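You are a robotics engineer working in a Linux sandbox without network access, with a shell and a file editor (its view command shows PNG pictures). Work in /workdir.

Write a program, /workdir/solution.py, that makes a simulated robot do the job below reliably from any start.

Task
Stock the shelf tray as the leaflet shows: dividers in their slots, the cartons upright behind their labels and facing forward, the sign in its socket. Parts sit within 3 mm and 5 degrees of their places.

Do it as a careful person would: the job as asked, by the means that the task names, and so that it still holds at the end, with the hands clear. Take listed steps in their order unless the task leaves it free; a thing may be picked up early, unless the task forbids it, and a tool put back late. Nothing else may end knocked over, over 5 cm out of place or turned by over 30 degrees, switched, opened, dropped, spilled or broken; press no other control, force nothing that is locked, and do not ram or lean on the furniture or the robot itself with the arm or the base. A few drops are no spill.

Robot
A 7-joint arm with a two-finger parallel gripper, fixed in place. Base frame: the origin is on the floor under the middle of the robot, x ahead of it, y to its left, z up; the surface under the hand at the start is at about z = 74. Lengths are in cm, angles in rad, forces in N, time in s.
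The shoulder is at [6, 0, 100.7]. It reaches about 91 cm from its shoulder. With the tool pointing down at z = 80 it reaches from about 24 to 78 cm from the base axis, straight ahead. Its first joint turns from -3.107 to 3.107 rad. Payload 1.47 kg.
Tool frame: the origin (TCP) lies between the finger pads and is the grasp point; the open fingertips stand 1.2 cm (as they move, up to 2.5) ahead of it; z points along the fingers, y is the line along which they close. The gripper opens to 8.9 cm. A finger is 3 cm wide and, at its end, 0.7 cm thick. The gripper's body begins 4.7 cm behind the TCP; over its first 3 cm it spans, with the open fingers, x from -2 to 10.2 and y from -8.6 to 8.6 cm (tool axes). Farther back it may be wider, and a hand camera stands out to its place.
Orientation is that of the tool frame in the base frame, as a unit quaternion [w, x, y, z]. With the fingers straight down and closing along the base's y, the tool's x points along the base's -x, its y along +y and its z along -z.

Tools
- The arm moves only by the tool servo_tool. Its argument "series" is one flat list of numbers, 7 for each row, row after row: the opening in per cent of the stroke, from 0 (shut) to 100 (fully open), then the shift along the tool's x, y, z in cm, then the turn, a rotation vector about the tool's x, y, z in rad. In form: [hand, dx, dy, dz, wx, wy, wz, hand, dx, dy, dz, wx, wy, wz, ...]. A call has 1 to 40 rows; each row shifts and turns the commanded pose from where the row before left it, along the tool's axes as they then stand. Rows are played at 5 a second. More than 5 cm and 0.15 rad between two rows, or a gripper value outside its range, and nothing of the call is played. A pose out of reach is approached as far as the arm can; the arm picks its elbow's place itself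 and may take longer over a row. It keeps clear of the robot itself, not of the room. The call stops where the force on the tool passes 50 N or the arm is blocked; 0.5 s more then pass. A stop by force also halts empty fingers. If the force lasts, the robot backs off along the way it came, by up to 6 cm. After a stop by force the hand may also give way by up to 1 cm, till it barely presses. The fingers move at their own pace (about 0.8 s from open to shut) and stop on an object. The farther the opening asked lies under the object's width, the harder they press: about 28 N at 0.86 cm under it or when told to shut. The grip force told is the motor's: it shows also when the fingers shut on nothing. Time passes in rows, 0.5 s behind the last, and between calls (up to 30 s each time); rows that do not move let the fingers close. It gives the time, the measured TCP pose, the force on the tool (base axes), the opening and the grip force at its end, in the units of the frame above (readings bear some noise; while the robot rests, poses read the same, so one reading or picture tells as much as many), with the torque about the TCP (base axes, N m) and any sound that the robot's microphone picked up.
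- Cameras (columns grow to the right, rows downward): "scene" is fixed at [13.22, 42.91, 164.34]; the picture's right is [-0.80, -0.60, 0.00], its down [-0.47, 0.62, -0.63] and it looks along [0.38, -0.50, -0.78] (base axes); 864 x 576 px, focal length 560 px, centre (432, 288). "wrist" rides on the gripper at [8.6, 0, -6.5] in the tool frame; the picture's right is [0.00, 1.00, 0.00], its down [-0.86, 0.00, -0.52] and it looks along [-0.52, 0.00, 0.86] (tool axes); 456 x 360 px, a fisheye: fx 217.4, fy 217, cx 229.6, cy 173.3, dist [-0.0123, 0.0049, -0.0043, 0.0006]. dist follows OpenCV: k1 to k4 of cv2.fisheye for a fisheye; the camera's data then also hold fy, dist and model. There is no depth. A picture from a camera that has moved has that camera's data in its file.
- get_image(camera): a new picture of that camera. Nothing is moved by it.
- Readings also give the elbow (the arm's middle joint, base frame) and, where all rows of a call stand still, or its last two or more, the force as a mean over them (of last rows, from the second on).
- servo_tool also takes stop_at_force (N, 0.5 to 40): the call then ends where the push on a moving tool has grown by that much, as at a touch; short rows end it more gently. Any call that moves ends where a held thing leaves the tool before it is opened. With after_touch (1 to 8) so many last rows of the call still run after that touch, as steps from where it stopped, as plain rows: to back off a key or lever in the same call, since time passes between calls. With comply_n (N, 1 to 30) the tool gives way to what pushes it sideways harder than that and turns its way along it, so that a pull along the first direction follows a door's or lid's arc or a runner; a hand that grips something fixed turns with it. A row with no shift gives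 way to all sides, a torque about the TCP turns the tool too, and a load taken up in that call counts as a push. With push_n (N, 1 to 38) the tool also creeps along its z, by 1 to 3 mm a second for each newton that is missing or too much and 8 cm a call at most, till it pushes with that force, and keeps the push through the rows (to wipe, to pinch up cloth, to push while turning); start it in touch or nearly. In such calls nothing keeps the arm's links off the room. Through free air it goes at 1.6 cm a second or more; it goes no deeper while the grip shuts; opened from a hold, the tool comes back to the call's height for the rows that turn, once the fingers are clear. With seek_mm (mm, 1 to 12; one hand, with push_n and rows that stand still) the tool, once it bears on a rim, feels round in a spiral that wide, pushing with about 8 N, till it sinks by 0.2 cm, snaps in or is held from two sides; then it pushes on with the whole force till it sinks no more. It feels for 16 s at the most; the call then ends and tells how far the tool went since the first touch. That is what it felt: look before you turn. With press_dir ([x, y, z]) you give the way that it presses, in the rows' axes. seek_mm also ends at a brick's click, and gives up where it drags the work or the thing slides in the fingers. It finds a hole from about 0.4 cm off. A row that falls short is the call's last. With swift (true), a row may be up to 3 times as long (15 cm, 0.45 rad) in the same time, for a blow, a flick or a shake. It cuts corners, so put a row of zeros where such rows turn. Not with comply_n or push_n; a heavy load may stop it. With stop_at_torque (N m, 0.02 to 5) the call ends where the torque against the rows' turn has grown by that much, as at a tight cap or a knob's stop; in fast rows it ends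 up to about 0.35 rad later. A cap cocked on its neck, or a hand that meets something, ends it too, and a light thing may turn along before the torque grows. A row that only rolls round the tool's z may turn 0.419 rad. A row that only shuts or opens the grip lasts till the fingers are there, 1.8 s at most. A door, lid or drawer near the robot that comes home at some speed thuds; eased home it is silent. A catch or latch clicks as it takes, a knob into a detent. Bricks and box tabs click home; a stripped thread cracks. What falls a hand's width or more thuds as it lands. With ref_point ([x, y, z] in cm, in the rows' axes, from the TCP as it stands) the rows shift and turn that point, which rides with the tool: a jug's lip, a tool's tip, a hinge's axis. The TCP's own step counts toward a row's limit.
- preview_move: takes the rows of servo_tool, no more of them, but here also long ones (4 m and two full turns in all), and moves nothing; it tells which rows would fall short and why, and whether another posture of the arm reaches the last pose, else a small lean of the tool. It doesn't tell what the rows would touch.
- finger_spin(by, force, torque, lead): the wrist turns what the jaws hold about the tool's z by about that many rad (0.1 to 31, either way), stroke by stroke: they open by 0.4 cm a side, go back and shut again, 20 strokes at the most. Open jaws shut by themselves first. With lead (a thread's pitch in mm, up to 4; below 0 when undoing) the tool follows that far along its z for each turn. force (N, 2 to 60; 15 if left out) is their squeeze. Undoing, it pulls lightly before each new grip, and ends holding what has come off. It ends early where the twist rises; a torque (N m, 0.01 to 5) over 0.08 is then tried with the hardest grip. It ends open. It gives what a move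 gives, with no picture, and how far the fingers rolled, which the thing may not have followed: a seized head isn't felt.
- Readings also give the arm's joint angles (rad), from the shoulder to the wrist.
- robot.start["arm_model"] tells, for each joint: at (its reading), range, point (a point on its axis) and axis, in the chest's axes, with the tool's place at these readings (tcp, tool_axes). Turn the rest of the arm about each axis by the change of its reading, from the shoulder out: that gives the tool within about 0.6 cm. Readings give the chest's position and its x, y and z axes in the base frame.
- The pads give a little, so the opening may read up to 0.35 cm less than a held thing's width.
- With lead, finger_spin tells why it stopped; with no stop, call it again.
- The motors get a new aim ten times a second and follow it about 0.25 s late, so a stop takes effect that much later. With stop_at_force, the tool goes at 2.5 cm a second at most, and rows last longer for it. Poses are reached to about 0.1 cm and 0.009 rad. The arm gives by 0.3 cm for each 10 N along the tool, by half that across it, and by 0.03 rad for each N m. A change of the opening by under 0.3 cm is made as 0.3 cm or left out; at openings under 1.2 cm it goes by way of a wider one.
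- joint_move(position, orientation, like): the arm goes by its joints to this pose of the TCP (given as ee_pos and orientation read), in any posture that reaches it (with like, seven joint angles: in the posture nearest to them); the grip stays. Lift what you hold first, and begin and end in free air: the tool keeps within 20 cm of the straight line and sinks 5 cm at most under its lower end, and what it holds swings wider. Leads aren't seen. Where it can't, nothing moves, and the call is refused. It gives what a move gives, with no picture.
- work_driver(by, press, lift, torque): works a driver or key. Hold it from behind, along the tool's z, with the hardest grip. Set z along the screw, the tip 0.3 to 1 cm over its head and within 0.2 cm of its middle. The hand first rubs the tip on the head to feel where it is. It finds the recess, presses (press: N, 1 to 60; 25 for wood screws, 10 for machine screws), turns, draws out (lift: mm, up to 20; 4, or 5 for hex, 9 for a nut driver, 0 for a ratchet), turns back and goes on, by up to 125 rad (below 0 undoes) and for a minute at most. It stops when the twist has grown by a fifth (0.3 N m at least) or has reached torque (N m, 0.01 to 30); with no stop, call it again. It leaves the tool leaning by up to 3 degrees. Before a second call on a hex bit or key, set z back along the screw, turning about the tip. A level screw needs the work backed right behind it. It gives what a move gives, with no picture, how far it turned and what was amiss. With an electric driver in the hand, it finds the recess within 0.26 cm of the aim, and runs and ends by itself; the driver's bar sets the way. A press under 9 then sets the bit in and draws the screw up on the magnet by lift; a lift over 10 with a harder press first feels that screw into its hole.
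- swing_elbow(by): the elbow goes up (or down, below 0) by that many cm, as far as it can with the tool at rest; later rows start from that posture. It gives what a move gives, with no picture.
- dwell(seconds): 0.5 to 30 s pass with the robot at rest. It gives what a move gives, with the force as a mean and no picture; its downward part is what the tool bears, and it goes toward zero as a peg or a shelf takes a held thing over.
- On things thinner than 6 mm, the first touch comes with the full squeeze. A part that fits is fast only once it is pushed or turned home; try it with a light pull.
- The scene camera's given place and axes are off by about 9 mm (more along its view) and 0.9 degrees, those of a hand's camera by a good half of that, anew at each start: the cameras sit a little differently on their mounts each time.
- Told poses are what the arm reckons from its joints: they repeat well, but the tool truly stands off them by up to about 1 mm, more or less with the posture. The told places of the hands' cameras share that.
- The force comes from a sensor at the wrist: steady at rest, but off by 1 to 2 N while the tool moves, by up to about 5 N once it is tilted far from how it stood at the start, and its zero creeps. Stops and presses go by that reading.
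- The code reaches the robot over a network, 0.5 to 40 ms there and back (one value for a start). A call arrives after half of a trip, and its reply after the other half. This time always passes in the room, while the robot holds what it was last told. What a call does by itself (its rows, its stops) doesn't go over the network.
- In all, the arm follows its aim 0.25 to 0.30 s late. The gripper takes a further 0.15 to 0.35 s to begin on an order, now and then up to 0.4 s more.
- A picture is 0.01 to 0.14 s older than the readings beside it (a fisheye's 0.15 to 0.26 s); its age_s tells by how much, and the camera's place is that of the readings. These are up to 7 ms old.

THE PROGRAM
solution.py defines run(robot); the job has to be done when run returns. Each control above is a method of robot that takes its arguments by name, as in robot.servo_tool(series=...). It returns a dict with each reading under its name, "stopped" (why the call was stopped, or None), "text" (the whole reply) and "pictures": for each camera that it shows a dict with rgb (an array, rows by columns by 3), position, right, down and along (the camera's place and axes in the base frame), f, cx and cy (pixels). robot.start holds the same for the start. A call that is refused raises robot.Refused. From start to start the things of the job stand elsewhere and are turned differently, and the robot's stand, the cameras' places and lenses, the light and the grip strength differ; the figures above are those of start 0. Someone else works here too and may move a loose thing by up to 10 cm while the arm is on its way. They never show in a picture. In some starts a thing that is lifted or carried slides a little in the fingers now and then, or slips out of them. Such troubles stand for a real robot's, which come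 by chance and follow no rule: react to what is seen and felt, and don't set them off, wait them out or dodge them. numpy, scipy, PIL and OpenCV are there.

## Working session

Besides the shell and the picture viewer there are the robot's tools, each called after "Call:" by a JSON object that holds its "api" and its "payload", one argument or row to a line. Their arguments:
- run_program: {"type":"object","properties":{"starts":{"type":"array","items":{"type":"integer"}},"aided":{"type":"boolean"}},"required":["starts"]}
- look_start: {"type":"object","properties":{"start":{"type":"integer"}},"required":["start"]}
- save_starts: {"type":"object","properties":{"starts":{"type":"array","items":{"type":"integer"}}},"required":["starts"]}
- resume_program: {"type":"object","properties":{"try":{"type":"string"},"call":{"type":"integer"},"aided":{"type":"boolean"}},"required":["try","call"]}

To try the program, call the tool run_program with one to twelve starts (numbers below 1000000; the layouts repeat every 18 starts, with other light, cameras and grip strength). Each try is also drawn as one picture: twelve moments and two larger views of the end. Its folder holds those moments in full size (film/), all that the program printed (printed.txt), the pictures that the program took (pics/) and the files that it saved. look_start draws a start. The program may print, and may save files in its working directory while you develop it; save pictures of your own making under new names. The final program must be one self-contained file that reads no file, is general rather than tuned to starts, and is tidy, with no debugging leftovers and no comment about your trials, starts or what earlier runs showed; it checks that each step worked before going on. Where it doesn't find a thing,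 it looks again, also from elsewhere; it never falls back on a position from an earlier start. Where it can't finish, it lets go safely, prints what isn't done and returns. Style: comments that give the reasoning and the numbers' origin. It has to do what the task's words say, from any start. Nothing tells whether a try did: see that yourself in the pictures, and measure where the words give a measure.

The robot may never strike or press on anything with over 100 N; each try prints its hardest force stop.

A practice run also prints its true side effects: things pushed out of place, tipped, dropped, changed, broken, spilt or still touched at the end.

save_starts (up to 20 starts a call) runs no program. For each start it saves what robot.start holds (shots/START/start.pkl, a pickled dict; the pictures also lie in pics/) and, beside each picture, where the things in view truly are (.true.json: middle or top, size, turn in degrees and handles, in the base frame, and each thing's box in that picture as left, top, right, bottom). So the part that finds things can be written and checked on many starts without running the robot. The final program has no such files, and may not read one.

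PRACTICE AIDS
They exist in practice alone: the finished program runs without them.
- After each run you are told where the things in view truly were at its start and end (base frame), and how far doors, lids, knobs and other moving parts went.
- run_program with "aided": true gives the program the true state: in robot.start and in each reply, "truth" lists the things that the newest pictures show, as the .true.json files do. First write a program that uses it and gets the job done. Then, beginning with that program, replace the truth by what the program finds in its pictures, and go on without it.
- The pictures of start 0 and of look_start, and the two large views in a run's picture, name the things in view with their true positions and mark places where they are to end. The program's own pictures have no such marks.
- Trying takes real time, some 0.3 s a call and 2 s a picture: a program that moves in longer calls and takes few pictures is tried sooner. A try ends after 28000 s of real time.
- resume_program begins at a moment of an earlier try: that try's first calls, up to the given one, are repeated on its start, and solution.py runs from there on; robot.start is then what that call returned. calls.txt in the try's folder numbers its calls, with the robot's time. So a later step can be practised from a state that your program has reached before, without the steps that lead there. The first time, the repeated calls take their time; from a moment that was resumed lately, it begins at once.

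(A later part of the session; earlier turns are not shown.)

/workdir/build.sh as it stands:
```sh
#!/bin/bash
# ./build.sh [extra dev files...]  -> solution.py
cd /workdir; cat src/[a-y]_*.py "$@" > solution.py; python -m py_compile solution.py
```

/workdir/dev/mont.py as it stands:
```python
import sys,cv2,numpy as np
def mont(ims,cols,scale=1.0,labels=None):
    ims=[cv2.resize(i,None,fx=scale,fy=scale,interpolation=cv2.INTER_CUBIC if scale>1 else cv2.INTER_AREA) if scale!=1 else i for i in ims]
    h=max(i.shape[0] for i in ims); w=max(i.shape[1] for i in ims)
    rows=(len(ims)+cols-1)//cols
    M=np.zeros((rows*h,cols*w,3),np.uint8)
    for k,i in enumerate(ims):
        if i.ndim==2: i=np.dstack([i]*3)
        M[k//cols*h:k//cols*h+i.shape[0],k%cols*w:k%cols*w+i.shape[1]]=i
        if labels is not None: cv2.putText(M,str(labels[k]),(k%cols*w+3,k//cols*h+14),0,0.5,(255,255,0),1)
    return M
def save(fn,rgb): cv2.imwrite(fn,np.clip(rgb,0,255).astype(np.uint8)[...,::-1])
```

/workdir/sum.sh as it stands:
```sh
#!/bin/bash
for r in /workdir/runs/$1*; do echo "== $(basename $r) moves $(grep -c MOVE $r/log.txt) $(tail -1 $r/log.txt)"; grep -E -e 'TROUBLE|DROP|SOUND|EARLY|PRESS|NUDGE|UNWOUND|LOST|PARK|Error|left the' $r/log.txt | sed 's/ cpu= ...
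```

Call:
{"api": "run_program", "payload": {
  "starts": [310,311,312,313,314,315,316,317,318,319]
}}

```text
start 310: the program ran to its end; ended at 942 s after 463 calls; force stops 0; side effects: none; picture: runs/035_start310/film.png
truly, at the start (base frame, cm): shelf divider middle [40.3, 20.0, 77.0], turned -94.0 degrees; shelf divider middle [36.8, 26.8, 77.0], turned -96.0 degrees; shelf divider middle [37.8, 31.5, 77.0], turned -95.0 degrees; shelf divider middle [39.4, -17.6, 77.0], turned -90.0 degrees; shelf divider middle [36.0, -23.8, 77.0], turned -97.0 degrees; multivitamin carton middle [66.0, -22.0, 79.5], turned -112.0 degrees; multivitamin carton middle [52.9, 20.6, 79.5], turned -96.0 degrees; multivitamin carton middle [68.6, 37.8, 79.5], turned -99.0 degrees; ascorbic acid carton middle [51.6, 45.4, 79.7], turned -92.0 degrees; ascorbic acid carton middle [62.0, -34.7, 79.7], turned 9.0 degrees; ascorbic acid carton middle [51.7, -23.5, 79.7], turned -108.0 degrees; cough syrup carton middle [52.4, 35.8, 79.3], turned -6.0 degrees; cough syrup carton middle [70.6, -30.8, 79.3], turned -107.0 degrees; cough syrup carton middle [48.2, -41.5, 79.3], turned -165.0 degrees; allergy syrup carton middle [51.3, 28.4, 79.3], turned -100.0 degrees; allergy syrup carton middle [53.5, -30.8, 79.3], turned -103.0 degrees
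truly, at the end (base frame, cm): shelf divider middle [51.1, 6.4, 77.6], turned 90.0 degrees; shelf divider middle [51.0, -12.8, 77.6], turned -90.0 degrees; shelf divider middle [51.1, -6.4, 77.6], turned -90.0 degrees; shelf divider middle [51.0, 12.8, 77.6], turned -90.0 degrees; shelf divider middle [51.0, 0.0, 77.6], turned -90.0 degrees; multivitamin carton middle [56.0, 9.6, 80.1], turned -90.0 degrees; multivitamin carton middle [46.0, 9.6, 80.1], turned -90.0 degrees; multivitamin carton middle [51.0, 9.6, 80.1], turned -89.0 degrees; ascorbic acid carton middle [56.1, 3.1, 80.3], turned -90.0 degrees; ascorbic acid carton middle [51.0, 3.2, 80.3], turned -90.0 degrees; ascorbic acid carton middle [46.0, 3.1, 80.3], turned -90.0 degrees; cough syrup carton middle [46.0, -3.3, 79.9], turned -90.0 degrees; cough syrup carton middle [50.9, -3.1, 79.9], turned -90.0 degrees; cough syrup carton middle [55.9, -3.3, 79.9], turned -90.0 degrees; allergy syrup carton middle [56.0, -9.6, 79.9], turned -90.0 degrees; allergy syrup carton middle [51.0, -9.6, 79.9], turned -90.0 degrees

start 311: the program ran to its end; ended at 1434 s after 736 calls; force stops 0; side effects: none; picture: runs/035_start311/film.png
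truly, at the start (base frame, cm): shelf divider middle [38.2, 13.6, 77.0], turned -85.0 degrees; shelf divider middle [44.7, 21.4, 77.0], turned -95.0 degrees; shelf divider middle [39.7, 27.9, 77.0], turned -97.0 degrees; shelf divider middle [37.1, -23.8, 77.0], turned -83.0 degrees; shelf divider middle [40.8, -35.1, 77.0], turned -83.0 degrees; multivitamin carton middle [61.4, -27.1, 79.5], turned 85.0 degrees; multivitamin carton middle [52.9, 14.4, 79.5], turned -75.0 degrees; multivitamin carton middle [68.0, 32.9, 79.5], turned 140.0 degrees; ascorbic acid carton middle [61.1, 38.7, 79.7], turned -90.0 degrees; ascorbic acid carton middle [73.3, -33.1, 79.7], turned -64.0 degrees; ascorbic acid carton middle [50.6, -27.2, 79.7], turned -93.0 degrees; cough syrup carton middle [52.6, 27.5, 79.3], turned 10.0 degrees; cough syrup carton middle [58.9, -46.9, 79.3], turned -94.0 degrees; cough syrup carton middle [51.5, -45.3, 79.3], turned -154.0 degrees; allergy syrup carton middle [60.8, 25.2, 79.3], turned -110.0 degrees; allergy syrup carton middle [58.6, -34.3, 79.3], turned -72.0 degrees
truly, at the end (base frame, cm): shelf divider middle [51.0, -5.0, 77.6], turned -90.0 degrees; shelf divider middle [51.0, 1.4, 77.6], turned -90.0 degrees; shelf divider middle [51.1, 7.8, 77.6], turned -90.0 degrees; shelf divider middle [51.0, -17.8, 77.6], turned 90.0 degrees; shelf divider middle [51.1, -11.4, 77.6], turned -90.0 degrees; multivitamin carton middle [46.0, 4.7, 80.1], turned -90.0 degrees; multivitamin carton middle [56.0, 4.6, 80.1], turned -90.0 degrees; multivitamin carton middle [51.1, 4.6, 80.1], turned -90.0 degrees; ascorbic acid carton middle [46.0, -1.8, 80.3], turned -90.0 degrees; ascorbic acid carton middle [50.9, -1.9, 80.3], turned -90.0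 degrees; ascorbic acid carton middle [56.1, -1.9, 80.3], turned -90.0 degrees; cough syrup carton middle [46.1, -8.3, 79.9], turned -90.0 degrees; cough syrup carton middle [51.1, -8.2, 79.9], turned -90.0 degrees; cough syrup carton middle [56.0, -8.2, 79.9], turned -90.0 degrees; allergy syrup carton middle [50.9, -14.6, 79.9], turned -90.0 degrees; allergy syrup carton middle [46.1, -14.7, 79.9], turned -90.0 degrees
the arm stopped: stopped in row 10: the held thing left the tool; the commanded pose is now the measured one
the arm stopped: stopped in row 18: the held thing left the tool; the commanded pose is now the measured one
the arm stopped: stopped in row 9: the held thing left the tool; the commanded pose is now the measured one

start 312: the program ran to its end; ended at 954 s after 472 calls; force stops 0; side effects: none; picture: runs/035_start312/film.png
truly, at the start (base frame, cm): shelf divider middle [38.1, 22.2, 77.0], turned -88.0 degrees; shelf divider middle [37.0, 26.8, 77.0], turned -90.0 degrees; shelf divider middle [39.7, 34.3, 77.0], turned -121.0 degrees; shelf divider middle [35.2, -18.1, 77.0], turned -92.0 degrees; shelf divider middle [38.5, -30.0, 77.0], turned -69.0 degrees; multivitamin carton middle [61.6, -24.7, 79.5], turned 161.0 degrees; multivitamin carton middle [52.2, 22.6, 79.5], turned -103.0 degrees; multivitamin carton middle [68.4, 34.8, 79.5], turned -82.0 degrees; ascorbic acid carton middle [48.6, 43.7, 79.7], turned -58.0 degrees; ascorbic acid carton middle [60.6, -33.1, 79.7], turned 26.0 degrees; ascorbic acid carton middle [52.2, -22.6, 79.7], turned -75.0 degrees; cough syrup carton middle [51.7, 30.6, 79.3], turned 69.0 degrees; cough syrup carton middle [61.0, -45.3, 79.3], turned -122.0 degrees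; cough syrup carton middle [49.9, -40.6, 79.3], turned -161.0 degrees; allergy syrup carton middle [59.4, 32.2, 79.3], turned -117.0 degrees; allergy syrup carton middle [52.5, -33.2, 79.3], turned -91.0 degrees
truly, at the end (base frame, cm): shelf divider middle [50.9, -12.9, 77.6], turned -90.0 degrees; shelf divider middle [51.0, -6.4, 77.6], turned -90.0 degrees; shelf divider middle [51.0, 0.0, 77.6], turned 90.0 degrees; shelf divider middle [51.0, 12.8, 77.6], turned -90.0 degrees; shelf divider middle [51.1, 6.4, 77.6], turned -90.0 degrees; multivitamin carton middle [56.0, 9.6, 80.1], turned -90.0 degrees; multivitamin carton middle [51.0, 9.6, 80.1], turned -90.0 degrees; multivitamin carton middle [45.8, 9.6, 80.1], turned -90.0 degrees; ascorbic acid carton middle [45.9, 3.2, 80.3], turned -90.0 degrees; ascorbic acid carton middle [50.9, 3.2, 80.3], turned -90.0 degrees; ascorbic acid carton middle [56.0, 3.2, 80.3], turned -90.0 degrees; cough syrup carton middle [55.9, -3.2, 79.9], turned -90.0 degrees; cough syrup carton middle [46.1, -3.2, 79.9], turned -90.0 degrees; cough syrup carton middle [50.9, -3.2, 79.9], turned -90.0 degrees; allergy syrup carton middle [51.0, -9.6, 79.9], turned -90.0 degrees; allergy syrup carton middle [55.9, -9.7, 79.9], turned -90.0 degrees

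start 313: the program ran to its end; ended at 1238 s after 634 calls; force stops 0; side effects: none; picture: runs/035_start313/film.png
truly, at the start (base frame, cm): shelf divider middle [40.3, 28.1, 77.0], turned -87.0 degrees; shelf divider middle [36.5, 34.2, 77.0], turned -76.0 degrees; shelf divider middle [36.3, 41.9, 77.0], turned -104.0 degrees; shelf divider middle [37.1, -8.9, 77.0], turned -100.0 degrees; shelf divider middle [38.4, -17.4, 77.0], turned -90.0 degrees; multivitamin carton middle [59.3, -13.5, 79.5], turned -111.0 degrees; multivitamin carton middle [50.8, 33.2, 79.5], turned -83.0 degrees; multivitamin carton middle [60.1, 54.9, 79.5], turned -73.0 degrees; ascorbic acid carton middle [49.1, 54.9, 79.7], turned -40.0 degrees; ascorbic acid carton middle [59.5, -21.9, 79.7], turned 18.0 degrees; ascorbic acid carton middle [51.7, -13.0, 79.7], turned -108.0 degrees; cough syrup carton middle [52.5, 39.9, 79.3], turned 1.0 degrees; cough syrup carton middle [63.5, -29.2, 79.3], turned -77.0 degrees; cough syrup carton middle [48.9, -34.4, 79.3], turned -156.0 degrees; allergy syrup carton middle [55.4, 46.6, 79.3], turned -94.0 degrees; allergy syrup carton middle [50.8, -20.7, 79.3], turned -88.0 degrees
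truly, at the end (base frame, cm): shelf divider middle [51.1, -2.8, 77.6], turned 90.0 degrees; shelf divider middle [51.0, 16.4, 77.6], turned -90.0 degrees; shelf divider middle [50.9, 10.0, 77.6], turned -90.0 degrees; shelf divider middle [51.1, 22.8, 77.6], turned -90.0 degrees; shelf divider middle [51.1, 3.6, 77.6], turned 90.0 degrees; multivitamin carton middle [46.0, 19.7, 80.1], turned -89.0 degrees; multivitamin carton middle [56.0, 19.7, 80.1], turned -90.0 degrees; multivitamin carton middle [51.0, 19.8, 80.1], turned -90.0 degrees; ascorbic acid carton middle [51.0, 13.2, 80.3], turned -90.0 degrees; ascorbic acid carton middle [46.0, 13.2, 80.3], turned -90.0 degrees; ascorbic acid carton middle [56.0, 13.1, 80.3], turned -89.0 degrees; cough syrup carton middle [51.0, 6.8, 79.9], turned -90.0 degrees; cough syrup carton middle [56.0, 6.8, 79.9], turned -90.0 degrees; cough syrup carton middle [46.1, 6.9, 79.9], turned -90.0 degrees; allergy syrup carton middle [46.0, 0.4, 79.9], turned -90.0 degrees; allergy syrup carton middle [56.0, 0.4, 79.9], turned -90.0 degrees
the arm stopped: stopped in row 11: the held thing left the tool; the commanded pose is now the measured one

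start 314: the program ran to its end; ended at 971 s after 482 calls; force stops 0; side effects: none; picture: runs/035_start314/film.png
truly, at the start (base frame, cm): shelf divider middle [44.0, 29.1, 77.0], turned -93.0 degrees; shelf divider middle [36.2, 35.5, 77.0], turned -74.0 degrees; shelf divider middle [37.7, 44.0, 77.0], turned -88.0 degrees; shelf divider middle [39.2, -11.1, 77.0], turned -95.0 degrees; shelf divider middle [37.5, -15.4, 77.0], turned -89.0 degrees; multivitamin carton middle [62.9, -14.3, 79.5], turned 70.0 degrees; multivitamin carton middle [52.6, 35.0, 79.5], turned -99.0 degrees; multivitamin carton middle [59.3, 51.1, 79.5], turned 78.0 degrees; ascorbic acid carton middle [45.9, 54.5, 79.7], turned -72.0 degrees; ascorbic acid carton middle [59.3, -23.0, 79.7], turned 21.0 degrees; ascorbic acid carton middle [52.7, -10.6, 79.7], turned -127.0 degrees; cough syrup carton middle [52.1, 41.8, 79.3], turned 2.0 degrees; cough syrup carton middle [72.2, -26.5, 79.3], turned -118.0 degrees; cough syrup carton middle [63.3, -31.3, 79.3], turned -156.0 degrees; allergy syrup carton middle [62.9, 40.7, 79.3], turned -104.0 degrees; allergy syrup carton middle [49.2, -21.5, 79.3], turned -74.0 degrees
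truly, at the end (base frame, cm): shelf divider middle [51.1, 16.4, 77.6], turned -90.0 degrees; shelf divider middle [51.1, 10.0, 77.6], turned -90.0 degrees; shelf divider middle [51.0, 22.8, 77.6], turned -90.0 degrees; shelf divider middle [51.0, -2.8, 77.6], turned -90.0 degrees; shelf divider middle [51.0, 3.6, 77.6], turned -90.0 degrees; multivitamin carton middle [46.0, 19.5, 80.1], turned -90.0 degrees; multivitamin carton middle [56.0, 19.5, 80.1], turned -90.0 degrees; multivitamin carton middle [51.0, 19.6, 80.1], turned -90.0 degrees; ascorbic acid carton middle [46.0, 13.2, 80.3], turned -90.0 degrees; ascorbic acid carton middle [51.0, 13.2, 80.3], turned -90.0 degrees; ascorbic acid carton middle [56.0, 13.1, 80.3], turned -90.0 degrees; cough syrup carton middle [46.1, 6.7, 79.9], turned -90.0 degrees; cough syrup carton middle [51.1, 6.8, 79.9], turned -90.0 degrees; cough syrup carton middle [55.9, 6.7, 79.9], turned -90.0 degrees; allergy syrup carton middle [51.0, 0.3, 79.9], turned -90.0 degrees; allergy syrup carton middle [46.0, 0.3, 79.9], turned -90.0 degrees

start 315: the program ran to its end; ended at 1303 s after 668 calls; force stops 0; side effects: none; picture: runs/035_start315/film.png
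truly, at the start (base frame, cm): shelf divider middle [40.9, 25.1, 77.0], turned -102.0 degrees; shelf divider middle [44.8, 31.0, 77.0], turned -93.0 degrees; shelf divider middle [39.8, 38.8, 77.0], turned -66.0 degrees; shelf divider middle [41.2, -17.1, 77.0], turned -83.0 degrees; shelf divider middle [43.5, -21.1, 77.0], turned -91.0 degrees; multivitamin carton middle [64.2, -18.9, 79.5], turned 87.0 degrees; multivitamin carton middle [57.4, 26.6, 79.5], turned -85.0 degrees; multivitamin carton middle [69.1, 48.3, 79.5], turned -50.0 degrees; ascorbic acid carton middle [55.3, 47.9, 79.7], turned -93.0 degrees; ascorbic acid carton middle [70.8, -26.7, 79.7], turned -6.0 degrees; ascorbic acid carton middle [58.1, -16.1, 79.7], turned -87.0 degrees; cough syrup carton middle [57.5, 36.8, 79.3], turned -31.0 degrees; cough syrup carton middle [63.0, -34.8, 79.3], turned -116.0 degrees; cough syrup carton middle [51.1, -34.6, 79.3], turned -74.0 degrees; allergy syrup carton middle [76.1, 34.6, 79.3], turned -133.0 degrees; allergy syrup carton middle [52.7, -26.8, 79.3], turned 17.0 degrees
truly, at the end (base frame, cm): shelf divider middle [56.0, 17.8, 77.6], turned -90.0 degrees; shelf divider middle [56.0, 5.0, 77.6], turned 90.0 degrees; shelf divider middle [56.0, 11.4, 77.6], turned -90.0 degrees; shelf divider middle [56.0, -1.4, 77.6], turned -90.0 degrees; shelf divider middle [56.0, -7.8, 77.6], turned 90.0 degrees; multivitamin carton middle [50.9, 14.5, 80.1], turned -91.0 degrees; multivitamin carton middle [61.0, 14.6, 80.1], turned -90.0 degrees; multivitamin carton middle [56.0, 14.6, 80.1], turned -90.0 degrees; ascorbic acid carton middle [51.0, 8.2, 80.3], turned -90.0 degrees; ascorbic acid carton middle [55.9, 8.2, 80.3], turned -90.0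 degrees; ascorbic acid carton middle [61.0, 8.2, 80.3], turned -90.0 degrees; cough syrup carton middle [55.9, 1.8, 79.9], turned -90.0 degrees; cough syrup carton middle [51.1, 1.8, 79.9], turned -90.0 degrees; cough syrup carton middle [60.9, 1.8, 79.9], turned -90.0 degrees; allergy syrup carton middle [56.0, -4.6, 79.9], turned -90.0 degrees; allergy syrup carton middle [51.0, -4.6, 79.9], turned -90.0 degrees
the arm stopped: stopped in row 9: the held thing left the tool; the commanded pose is now the measured one
the arm stopped: stopped in row 12: the held thing left the tool; the commanded pose is now the measured one

start 316: the program ran to its end; ended at 1185 s after 584 calls; force stops 0; side effects: none; picture: runs/035_start316/film.png
truly, at the start (base frame, cm): shelf divider middle [35.2, 29.0, 77.0], turned -77.0 degrees; shelf divider middle [37.4, 36.5, 77.0], turned -85.0 degrees; shelf divider middle [37.0, 40.4, 77.0], turned -93.0 degrees; shelf divider middle [36.8, -10.6, 77.0], turned -100.0 degrees; shelf divider middle [39.7, -15.8, 77.0], turned -87.0 degrees; multivitamin carton middle [60.3, -10.7, 79.5], turned 69.0 degrees; multivitamin carton middle [50.7, 32.6, 79.5], turned -88.0 degrees; multivitamin carton middle [61.2, 50.0, 79.5], turned -157.0 degrees; ascorbic acid carton middle [50.2, 52.1, 79.7], turned -100.0 degrees; ascorbic acid carton middle [61.4, -23.0, 79.7], turned 26.0 degrees; ascorbic acid carton middle [52.9, -12.3, 79.7], turned -99.0 degrees; cough syrup carton middle [52.0, 40.4, 79.3], turned 0.0 degrees; cough syrup carton middle [63.7, -33.6, 79.3], turned -82.0 degrees; cough syrup carton middle [50.1, -33.8, 79.3], turned -156.0 degrees; allergy syrup carton middle [71.0, 31.6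, 79.3], turned -110.0 degrees; allergy syrup carton middle [48.6, -22.7, 79.3], turned -69.0 degrees
truly, at the end (base frame, cm): shelf divider middle [51.0, 22.8, 77.6], turned -90.0 degrees; shelf divider middle [51.1, -2.8, 77.6], turned 90.0 degrees; shelf divider middle [51.0, 3.6, 77.6], turned -90.0 degrees; shelf divider middle [51.0, 16.4, 77.6], turned -90.0 degrees; shelf divider middle [51.1, 10.0, 77.6], turned -90.0 degrees; multivitamin carton middle [46.0, 19.5, 80.1], turned -90.0 degrees; multivitamin carton middle [56.0, 19.6, 80.1], turned -90.0 degrees; multivitamin carton middle [51.0, 19.5, 80.1], turned -90.0 degrees; ascorbic acid carton middle [51.0, 13.2, 80.3], turned -90.0 degrees; ascorbic acid carton middle [46.1, 13.1, 80.3], turned -90.0 degrees; ascorbic acid carton middle [56.0, 13.1, 80.3], turned -90.0 degrees; cough syrup carton middle [50.9, 6.8, 79.9], turned -90.0 degrees; cough syrup carton middle [56.0, 6.7, 79.9], turned -90.0 degrees; cough syrup carton middle [46.2, 6.7, 79.9], turned -90.0 degrees; allergy syrup carton middle [51.0, 0.4, 79.9], turned -90.0 degrees; allergy syrup carton middle [55.9, 0.4, 79.9], turned -90.0 degrees
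the arm stopped: stopped in row 33: the held thing left the tool; the commanded pose is now the measured one

start 317: the program ran to its end; ended at 1325 s after 658 calls; force stops 0; side effects: none; picture: runs/035_start317/film.png
truly, at the start (base frame, cm): shelf divider middle [41.9, 20.3, 77.0], turned -76.0 degrees; shelf divider middle [43.1, 26.8, 77.0], turned -89.0 degrees; shelf divider middle [42.9, 32.6, 77.0], turned -78.0 degrees; shelf divider middle [41.5, -21.6, 77.0], turned -101.0 degrees; shelf divider middle [43.2, -30.2, 77.0], turned -92.0 degrees; multivitamin carton middle [67.8, -24.4, 79.5], turned 47.0 degrees; multivitamin carton middle [58.6, 19.3, 79.5], turned -91.0 degrees; multivitamin carton middle [69.9, 40.6, 79.5], turned -80.0 degrees; ascorbic acid carton middle [55.3, 41.3, 79.7], turned -82.0 degrees; ascorbic acid carton middle [65.3, -36.5, 79.7], turned 19.0 degrees; ascorbic acid carton middle [57.6, -22.8, 79.7], turned -117.0 degrees; cough syrup carton middle [56.4, 31.6, 79.3], turned -18.0 degrees; cough syrup carton middle [72.6, -36.5, 79.3], turned -99.0 degrees; cough syrup carton middle [52.1, -43.2, 79.3], turned -176.0 degrees; allergy syrup carton middle [66.1, 31.7, 79.3], turned -120.0 degrees; allergy syrup carton middle [56.2, -30.9, 79.3], turned -96.0 degrees
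truly, at the end (base frame, cm): shelf divider middle [56.0, -6.4, 77.6], turned -90.0 degrees; shelf divider middle [56.0, 6.4, 77.6], turned -90.0 degrees; shelf divider middle [56.1, -12.8, 77.6], turned 90.0 degrees; shelf divider middle [56.1, 0.0, 77.6], turned -90.0 degrees; shelf divider middle [56.1, 12.8, 77.6], turned 90.0 degrees; multivitamin carton middle [51.0, 9.6, 80.1], turned -90.0 degrees; multivitamin carton middle [61.0, 9.5, 80.1], turned -90.0 degrees; multivitamin carton middle [56.0, 9.6, 80.1], turned -90.0 degrees; ascorbic acid carton middle [61.0, 3.1, 80.3], turned -90.0 degrees; ascorbic acid carton middle [55.9, 3.2, 80.3], turned -90.0 degrees; ascorbic acid carton middle [51.0, 3.1, 80.3], turned -90.0 degrees; cough syrup carton middle [61.0, -3.3, 79.9], turned -89.0 degrees; cough syrup carton middle [56.0, -3.2, 79.9], turned -89.0 degrees; cough syrup carton middle [51.2, -3.3, 79.9], turned -90.0 degrees; allergy syrup carton middle [56.0, -9.7, 79.9], turned -90.0 degrees; allergy syrup carton middle [61.0, -9.7, 79.9], turned -90.0 degrees
the arm stopped: stopped in row 19: the held thing left the tool; the commanded pose is now the measured one

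start 318: the program ran to its end; ended at 976 s after 477 calls; force stops 0; side effects: none; picture: runs/035_start318/film.png
truly, at the start (base frame, cm): shelf divider middle [37.8, 25.5, 77.0], turned -101.0 degrees; shelf divider middle [38.5, 31.1, 77.0], turned -91.0 degrees; shelf divider middle [38.5, 35.7, 77.0], turned -90.0 degrees; shelf divider middle [38.8, -16.2, 77.0], turned -103.0 degrees; shelf divider middle [38.6, -21.7, 77.0], turned -89.0 degrees; multivitamin carton middle [59.9, -17.8, 79.5], turned 88.0 degrees; multivitamin carton middle [51.2, 31.6, 79.5], turned -86.0 degrees; multivitamin carton middle [70.9, 44.7, 79.5], turned -57.0 degrees; ascorbic acid carton middle [58.7, 44.6, 79.7], turned -54.0 degrees; ascorbic acid carton middle [59.2, -29.0, 79.7], turned -6.0 degrees; ascorbic acid carton middle [51.7, -14.7, 79.7], turned -110.0 degrees; cough syrup carton middle [44.1, 40.9, 79.3], turned 12.0 degrees; cough syrup carton middle [70.5, -30.3, 79.3], turned -108.0 degrees; cough syrup carton middle [48.6, -39.2, 79.3], turned 8.0 degrees; allergy syrup carton middle [67.5, 34.5, 79.3], turned -116.0 degrees; allergy syrup carton middle [49.5, -30.5, 79.3], turned -97.0 degrees
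truly, at the end (base frame, cm): shelf divider middle [51.0, 17.8, 77.6], turned -90.0 degrees; shelf divider middle [51.0, 11.4, 77.6], turned 90.0 degrees; shelf divider middle [51.0, 5.0, 77.6], turned 90.0 degrees; shelf divider middle [51.0, -1.4, 77.6], turned 90.0 degrees; shelf divider middle [51.0, -7.8, 77.6], turned 90.0 degrees; multivitamin carton middle [45.9, 14.6, 80.1], turned -90.0 degrees; multivitamin carton middle [56.1, 14.7, 80.1], turned -90.0 degrees; multivitamin carton middle [50.9, 14.6, 80.1], turned -90.0 degrees; ascorbic acid carton middle [51.1, 8.3, 80.3], turned -90.0 degrees; ascorbic acid carton middle [45.9, 8.1, 80.3], turned -90.0 degrees; ascorbic acid carton middle [56.0, 8.2, 80.3], turned -90.0 degrees; cough syrup carton middle [46.1, 1.8, 79.9], turned -90.0 degrees; cough syrup carton middle [50.9, 1.8, 79.9], turned -91.0 degrees; cough syrup carton middle [55.9, 1.8, 79.9], turned -90.0 degrees; allergy syrup carton middle [50.9, -4.6, 79.9], turned -90.0 degrees; allergy syrup carton middle [56.0, -4.6, 79.9], turned -90.0 degrees

start 319: the program ran to its end; ended at 935 s after 472 calls; force stops 0; side effects: none; picture: runs/035_start319/film.png
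truly, at the start (base frame, cm): shelf divider middle [39.2, 18.9, 77.0], turned -78.0 degrees; shelf divider middle [36.3, 25.5, 77.0], turned -94.0 degrees; shelf divider middle [36.9, 32.0, 77.0], turned -80.0 degrees; shelf divider middle [42.3, -18.0, 77.0], turned -91.0 degrees; shelf divider middle [35.7, -25.9, 77.0], turned -73.0 degrees; multivitamin carton middle [59.4, -21.0, 79.5], turned 109.0 degrees; multivitamin carton middle [52.9, 21.7, 79.5], turned -86.0 degrees; multivitamin carton middle [72.4, 37.5, 79.5], turned -7.0 degrees; ascorbic acid carton middle [48.6, 39.3, 79.7], turned -51.0 degrees; ascorbic acid carton middle [67.5, -31.4, 79.7], turned -9.0 degrees; ascorbic acid carton middle [51.7, -23.8, 79.7], turned -100.0 degrees; cough syrup carton middle [51.6, 29.2, 79.3], turned -5.0 degrees; cough syrup carton middle [66.5, -40.9, 79.3], turned -74.0 degrees; cough syrup carton middle [51.7, -41.7, 79.3], turned -161.0 degrees; allergy syrup carton middle [57.1, 36.8, 79.3], turned -135.0 degrees; allergy syrup carton middle [53.5, -33.6, 79.3], turned -112.0 degrees
truly, at the end (base frame, cm): shelf divider middle [51.0, 0.0, 77.6], turned -90.0 degrees; shelf divider middle [51.1, 12.8, 77.6], turned -90.0 degrees; shelf divider middle [51.0, 6.4, 77.6], turned -90.0 degrees; shelf divider middle [51.0, -6.4, 77.6], turned -90.0 degrees; shelf divider middle [51.1, -12.8, 77.6], turned 90.0 degrees; multivitamin carton middle [55.9, 9.6, 80.1], turned -90.0 degrees; multivitamin carton middle [46.1, 9.7, 80.1], turned -89.0 degrees; multivitamin carton middle [51.0, 9.6, 80.1], turned -90.0 degrees; ascorbic acid carton middle [56.1, 3.1, 80.3], turned -90.0 degrees; ascorbic acid carton middle [51.0, 3.2, 80.3], turned -90.0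 degrees; ascorbic acid carton middle [46.0, 3.2, 80.3], turned -90.0 degrees; cough syrup carton middle [46.1, -3.2, 79.9], turned -90.0 degrees; cough syrup carton middle [51.0, -3.2, 79.9], turned -90.0 degrees; cough syrup carton middle [56.0, -3.2, 79.9], turned -90.0 degrees; allergy syrup carton middle [50.9, -9.5, 79.9], turned -90.0 degrees; allergy syrup carton middle [46.1, -9.7, 79.9], turned -90.0 degrees
```

```bash
cd /workdir && ./sum.sh 035 8 | cut -c1-170 && cat > dev/ends.py <<'E'
import sys,glob,cv2,os,json,numpy as np
from mont import *
# the last-but-two wrist picture (final survey, tray from above) and the last film frame, cropped round the tray
runs=sorted(glob.glob(f'/workdir/runs/{sys.argv[1]}_*')); ims=[]
for r in runs:
    f=sorted(glob.glob(r+'/pics/*_wrist.png'),key=lambda f:int(os.path.basename(f).split('_')[0]))
    a=cv2.imread(f[-3])[...,::-1][20:290,80:380]
    b=cv2.imread(sorted(glob.glob(r+'/film/*'))[-1])[...,::-1][110:290,190:340]
    ims.append(np.hstack([a,cv2.resize(b,None,fx=1.5,fy=1.5,interpolation=cv2.INTER_CUBIC)]))
save('/workdir/pics/a.png',mont(ims,3,1.15,[r[-8:] for r in runs]))
E
cd dev && python ends.py 035
```

```text
== 035_start310 moves 18 [463 t=942 cpu=102] END
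[159 t=340]   PRESS [-0.4  1.6  0.9] [ 11.   6. -15.]
== 035_start311 moves 23 [736 t=1434 cpu=146] END
[313 t=654]    servo 32  [52.59, 27.59, 98.5] f [-0.3, 0.7, -0.1] g 3.84 0.0 q [ 0.17  0.25  0.41  1.7  -0.11  1.21 -2.72] stopped in row 10: the held thing left the tool
[313 t=654] TROUBLE the arm stopped: stopped in row 10: the held thing left the tool; the commanded pose is now the measured one ['0.99']
[313 t=654] LOST cough syrup carton (52.65,27.56,88.61 y100.7 l0.3)
[430 t=875]    servo 20  [48.36, -18.26, 98.5] f [0.2, 0.8, -0.3] g 3.72 0.1 q [-0.43 -0.04  0.02  2.04  0.    1.14 -2.04] stopped in row 18: the held thing left the tool
[430 t=875] TROUBLE the arm stopped: stopped in row 18: the held thing left the tool; the commanded pose is now the measured one ['0.97']
[430 t=875] LOST allergy syrup carton (48.42,-18.30,88.59 y3.2 l0.4)
[507 t=1006]    servo 27  [60.72, 25.2, 97.69] f [0.6, 0.2, -0.3] g 3.72 0.0 q [ 0.18  0.47  0.33  1.4  -0.16  1.29  0.87] stopped in row 9: the held thing left the tool;
[507 t=1006] TROUBLE the arm stopped: stopped in row 9: the held thing left the tool; the commanded pose is now the measured one ['0.92']
== 035_start312 moves 18 [472 t=954 cpu=97] END
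== 035_start313 moves 19 [634 t=1238 cpu=115] END
[81 t=174]   PRESS [ 0.  -1.9  0.2] [-16.  -4.  -6.]
[123 t=252]   PRESS [-2.1 -2.   4.3] [ -4. -25. -14.]
[125 t=253]   EARLY False [ 0.07 -0.06  2.23] ['0.35', '0.77'] 
[125 t=253]   NUDGE [-0.92 -0.4 ]
[179 t=362]   PRESS [ 0.6 -2.3  0.3] [-18.  -1. -21.]
[208 t=423]    servo 28  [59.07, -13.37, 99.77] f [0.4, 0.2, -0.3] g 3.59 0.1 q [-0.07  0.09 -0.17  1.9  -0.01  0.94  0.12] stopped in row 11: the held thing left the too
[208 t=423] TROUBLE the arm stopped: stopped in row 11: the held thing left the tool; the commanded pose is now the measured one ['0.83']
[208 t=423] LOST multivitamin carton (59.33,-13.44,89.59 y-20.6 l0.1)
== 035_start314 moves 18 [482 t=971 cpu=103] END
== 035_start315 moves 21 [668 t=1303 cpu=141] END
[80 t=167]   PRESS [-2.  -0.8  6.3] [-9.  1.  1.]
[368 t=747]    servo 24  [57.43, 36.8, 98.62] f [0.1, -0.4, 0.2] g 3.85 0.0 q [ 0.52  0.58  0.16  1.19 -0.09  1.38 -0.36] stopped in row 9: the held thing left the tool; 
[368 t=747] TROUBLE the arm stopped: stopped in row 9: the held thing left the tool; the commanded pose is now the measured one ['0.98']
[368 t=747] LOST cough syrup carton (57.43,36.76,87.96 y59.0 l0.2)
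[474 t=944] MOVE allergy syrup carton (76.10,34.64,74.00 y-42.9 l0.0) -> PARK(59.46,29.59,74.00 y-90.0 l0.0) cost 0.72 open 6.8 grasp (-0.00,-0.37,9.84 y90.0 l24.0)
[482 t=973]    servo 14  [61.88, 30.18, 89.08] f [-0.6, -0.4, 0.0] g 3.72 0.0 q [ 0.27  0.42  0.28  1.87 -0.53  0.53  0.79] stopped in row 12: the held thing left the too
[482 t=973] TROUBLE the arm stopped: stopped in row 12: the held thing left the tool; the commanded pose is now the measured one ['0.90']
[482 t=973] LOST allergy syrup carton (62.30,30.27,79.13 y-82.7 l0.4)
== 035_start316 moves 20 [584 t=1185 cpu=129] END
[111 t=248]    servo 40  [46.28, 1.0, 95.05] f [0.2, -0.2, -0.1] g 0.2 0.0 q [-0.09 -0.21  0.11  2.31  0.02  1.03  1.09] stopped in row 33: the held thing left the tool; 
[111 t=248] TROUBLE the arm stopped: stopped in row 33: the held thing left the tool; the commanded pose is now the measured one ['0.97']
[111 t=248] LOST divider (47.43,-1.19,89.61 y117.7 l0.3)
[265 t=536] MOVE multivitamin carton (61.19,49.91,74.00 y-66.6 l0.0) -> PARK(39.57,40.54,74.00 y-90.0 l0.0) cost 0.71 open 6.7 grasp (-0.00,-0.38,10.15 y90.0 l24.0)
[415 t=868]   PRESS [-1.8 -0.2  5.9] [1. 9. 2.]
== 035_start317 moves 21 [658 t=1325 cpu=132] END
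[139 t=290]   PRESS [0.1 0.1 0.8] [  1.   6. -22.]
[303 t=634]   PRESS [0.3 0.1 4.3] [ 7. -1.  0.]
[356 t=745]    servo 25  [61.37, -15.13, 100.12] f [0.8, -0.2, 0.3] g 3.84 0.0 q [-0.11  0.06 -0.19  2.02  0.17  0.66 -0.35] stopped in row 19: the held thing left the to
[356 t=745] TROUBLE the arm stopped: stopped in row 19: the held thing left the tool; the commanded pose is now the measured one ['0.91']
[356 t=745] LOST cough syrup carton (61.79,-15.16,88.62 y-3.1 l0.2)
[415 t=839] MOVE cough syrup carton (67.89,-22.21,76.35 y-52.2 l90.0) -> PARK(38.74,-28.36,76.35 y30.0 l90.0) cost 2.54 open 6.9 grasp (-1.66,-0.00,6.42 y180.0 l72.0)
[452 t=919] MOVE cough syrup carton (38.74,-28.49,76.35 y30.4 l90.0) -> PARK(43.37,-25.69,74.00 y-180.0 l0.0) cost 5.17 open 5.7 grasp (-0.67,0.00,9.61 y180.0 l48.0)
[481 t=986]   UNWOUND [-0.55 -0.09  0.02  1.79  0.    1.44  0.  ]
== 035_start318 moves 18 [477 t=976 cpu=104] END
== 035_start319 moves 18 [472 t=935 cpu=106] END
```

View /workdir/pics/a.png

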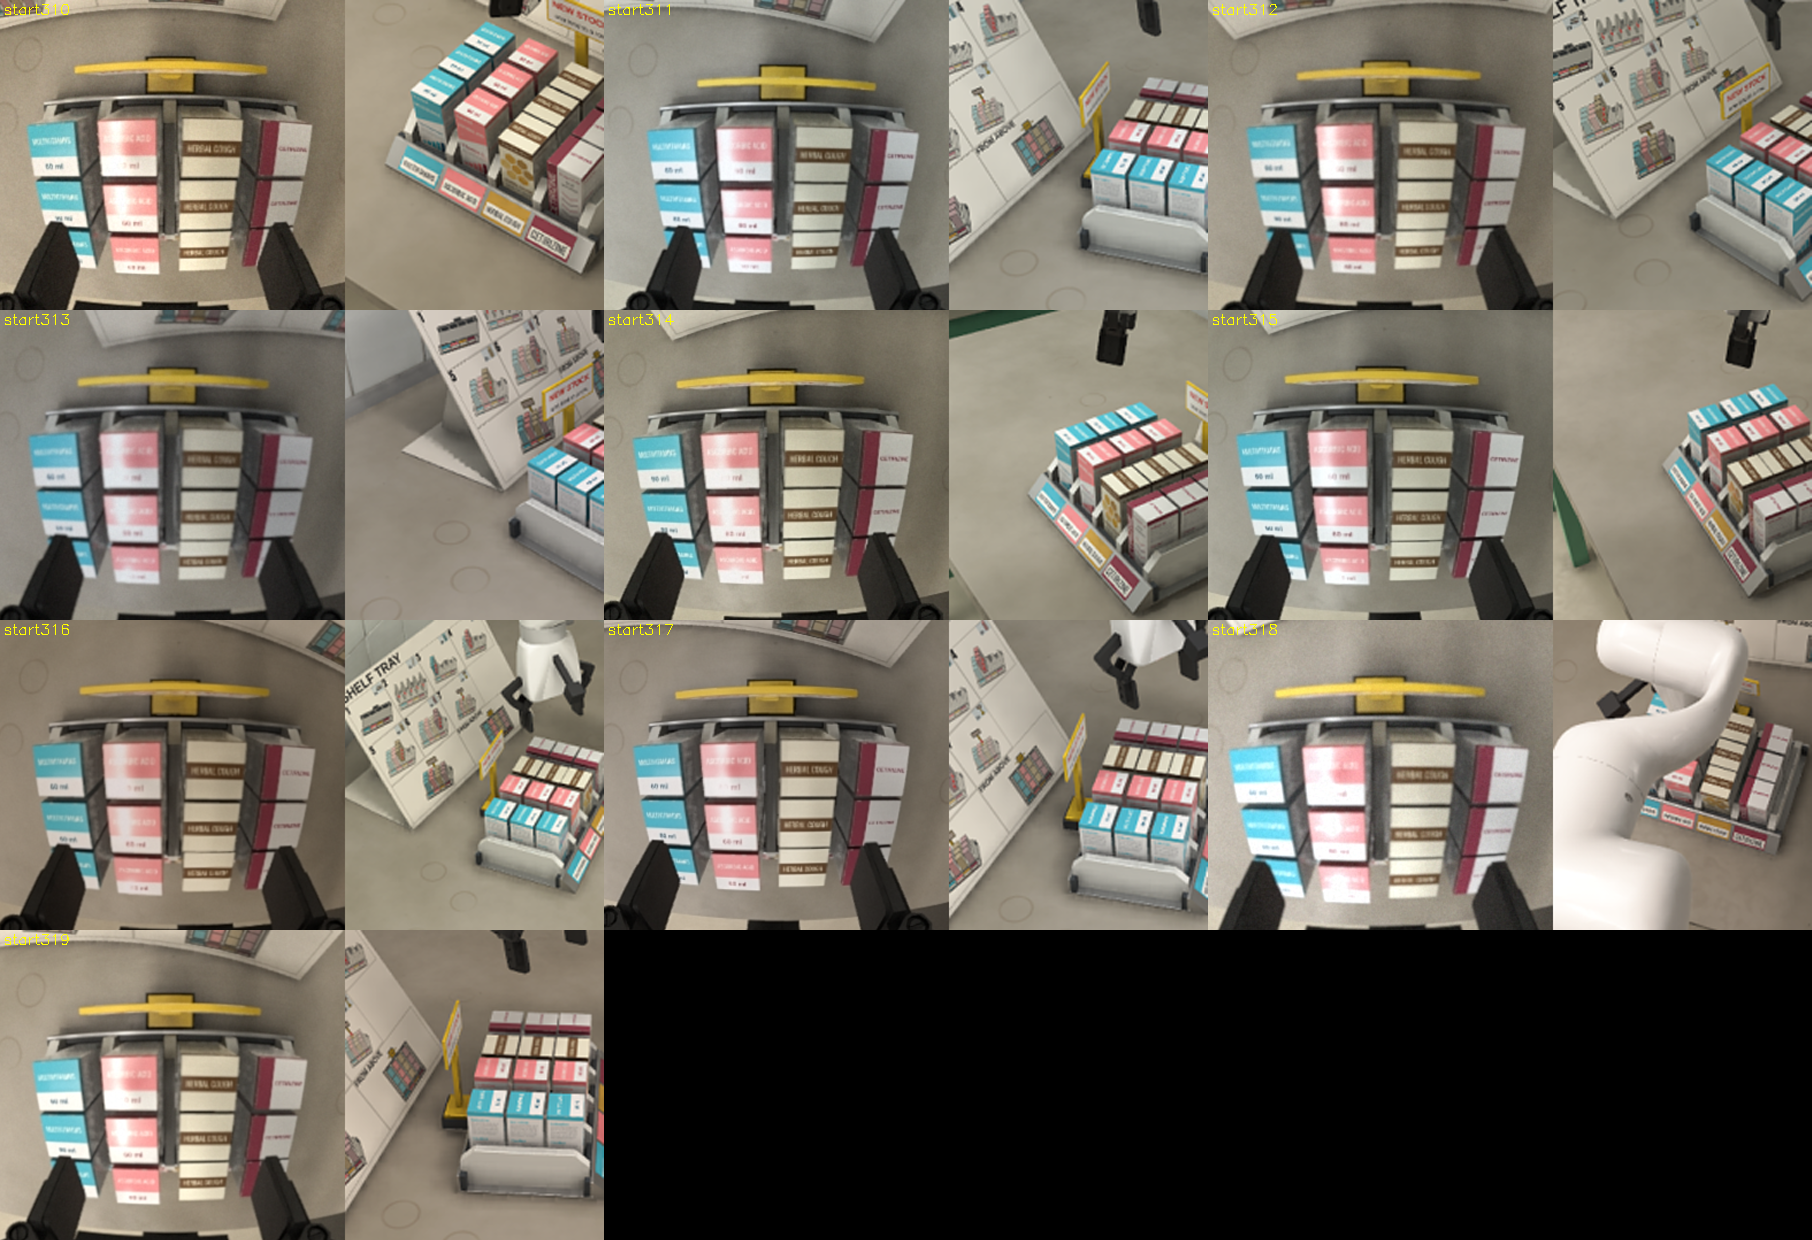

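```bash
cd /workdir && cat dev/drops.py | head -30 && ./build.sh dev/debug.py dev/drops.py
```

```text
# ======== development: artificial drops ========
DROPS = dict(divider=2, carton=3, sign=1)
_travel, _follow = Arm.travel, Arm.follow
def _t(arm, target, obstacles, load=join(), margin=1.5):
    if 'rng' not in _S:
        _S['rng'] = np.random.default_rng(int(abs(arm.robot.start['pictures']['wrist']['rgb'].sum())) % 100000); _S['left'] = dict(DROPS)
    kind = {0: None, 1: 'carton', 4: 'divider', 3: 'sign'}[len(load)]
    _S['drop'] = bool(kind and _S['left'][kind] and _S['rng'].random() < dict(divider=.45, carton=.28, sign=1)[kind])
    if _S['drop']: _S['left'][kind] -= 1
    return _travel(arm, target, obstacles, load, margin)
def _f(arm, poses):
    if _S.get('drop'):
        _S['drop'] = False
        k = int(_S['rng'].integers(5, len(poses))); asked = arm.asked
        _follow(arm, poses[:k]); arm.asked = min(8.9, max(1.6, arm.opening + .5))
        arm.play(poses[k:k + 4]); L('DROP at row', k, 'of', len(poses), _p(arm.tool)); arm.grip(asked)
        raise Trouble('dropped on purpose')
    return _follow(arm, poses)
Arm.travel, Arm.follow = _t, _f
```

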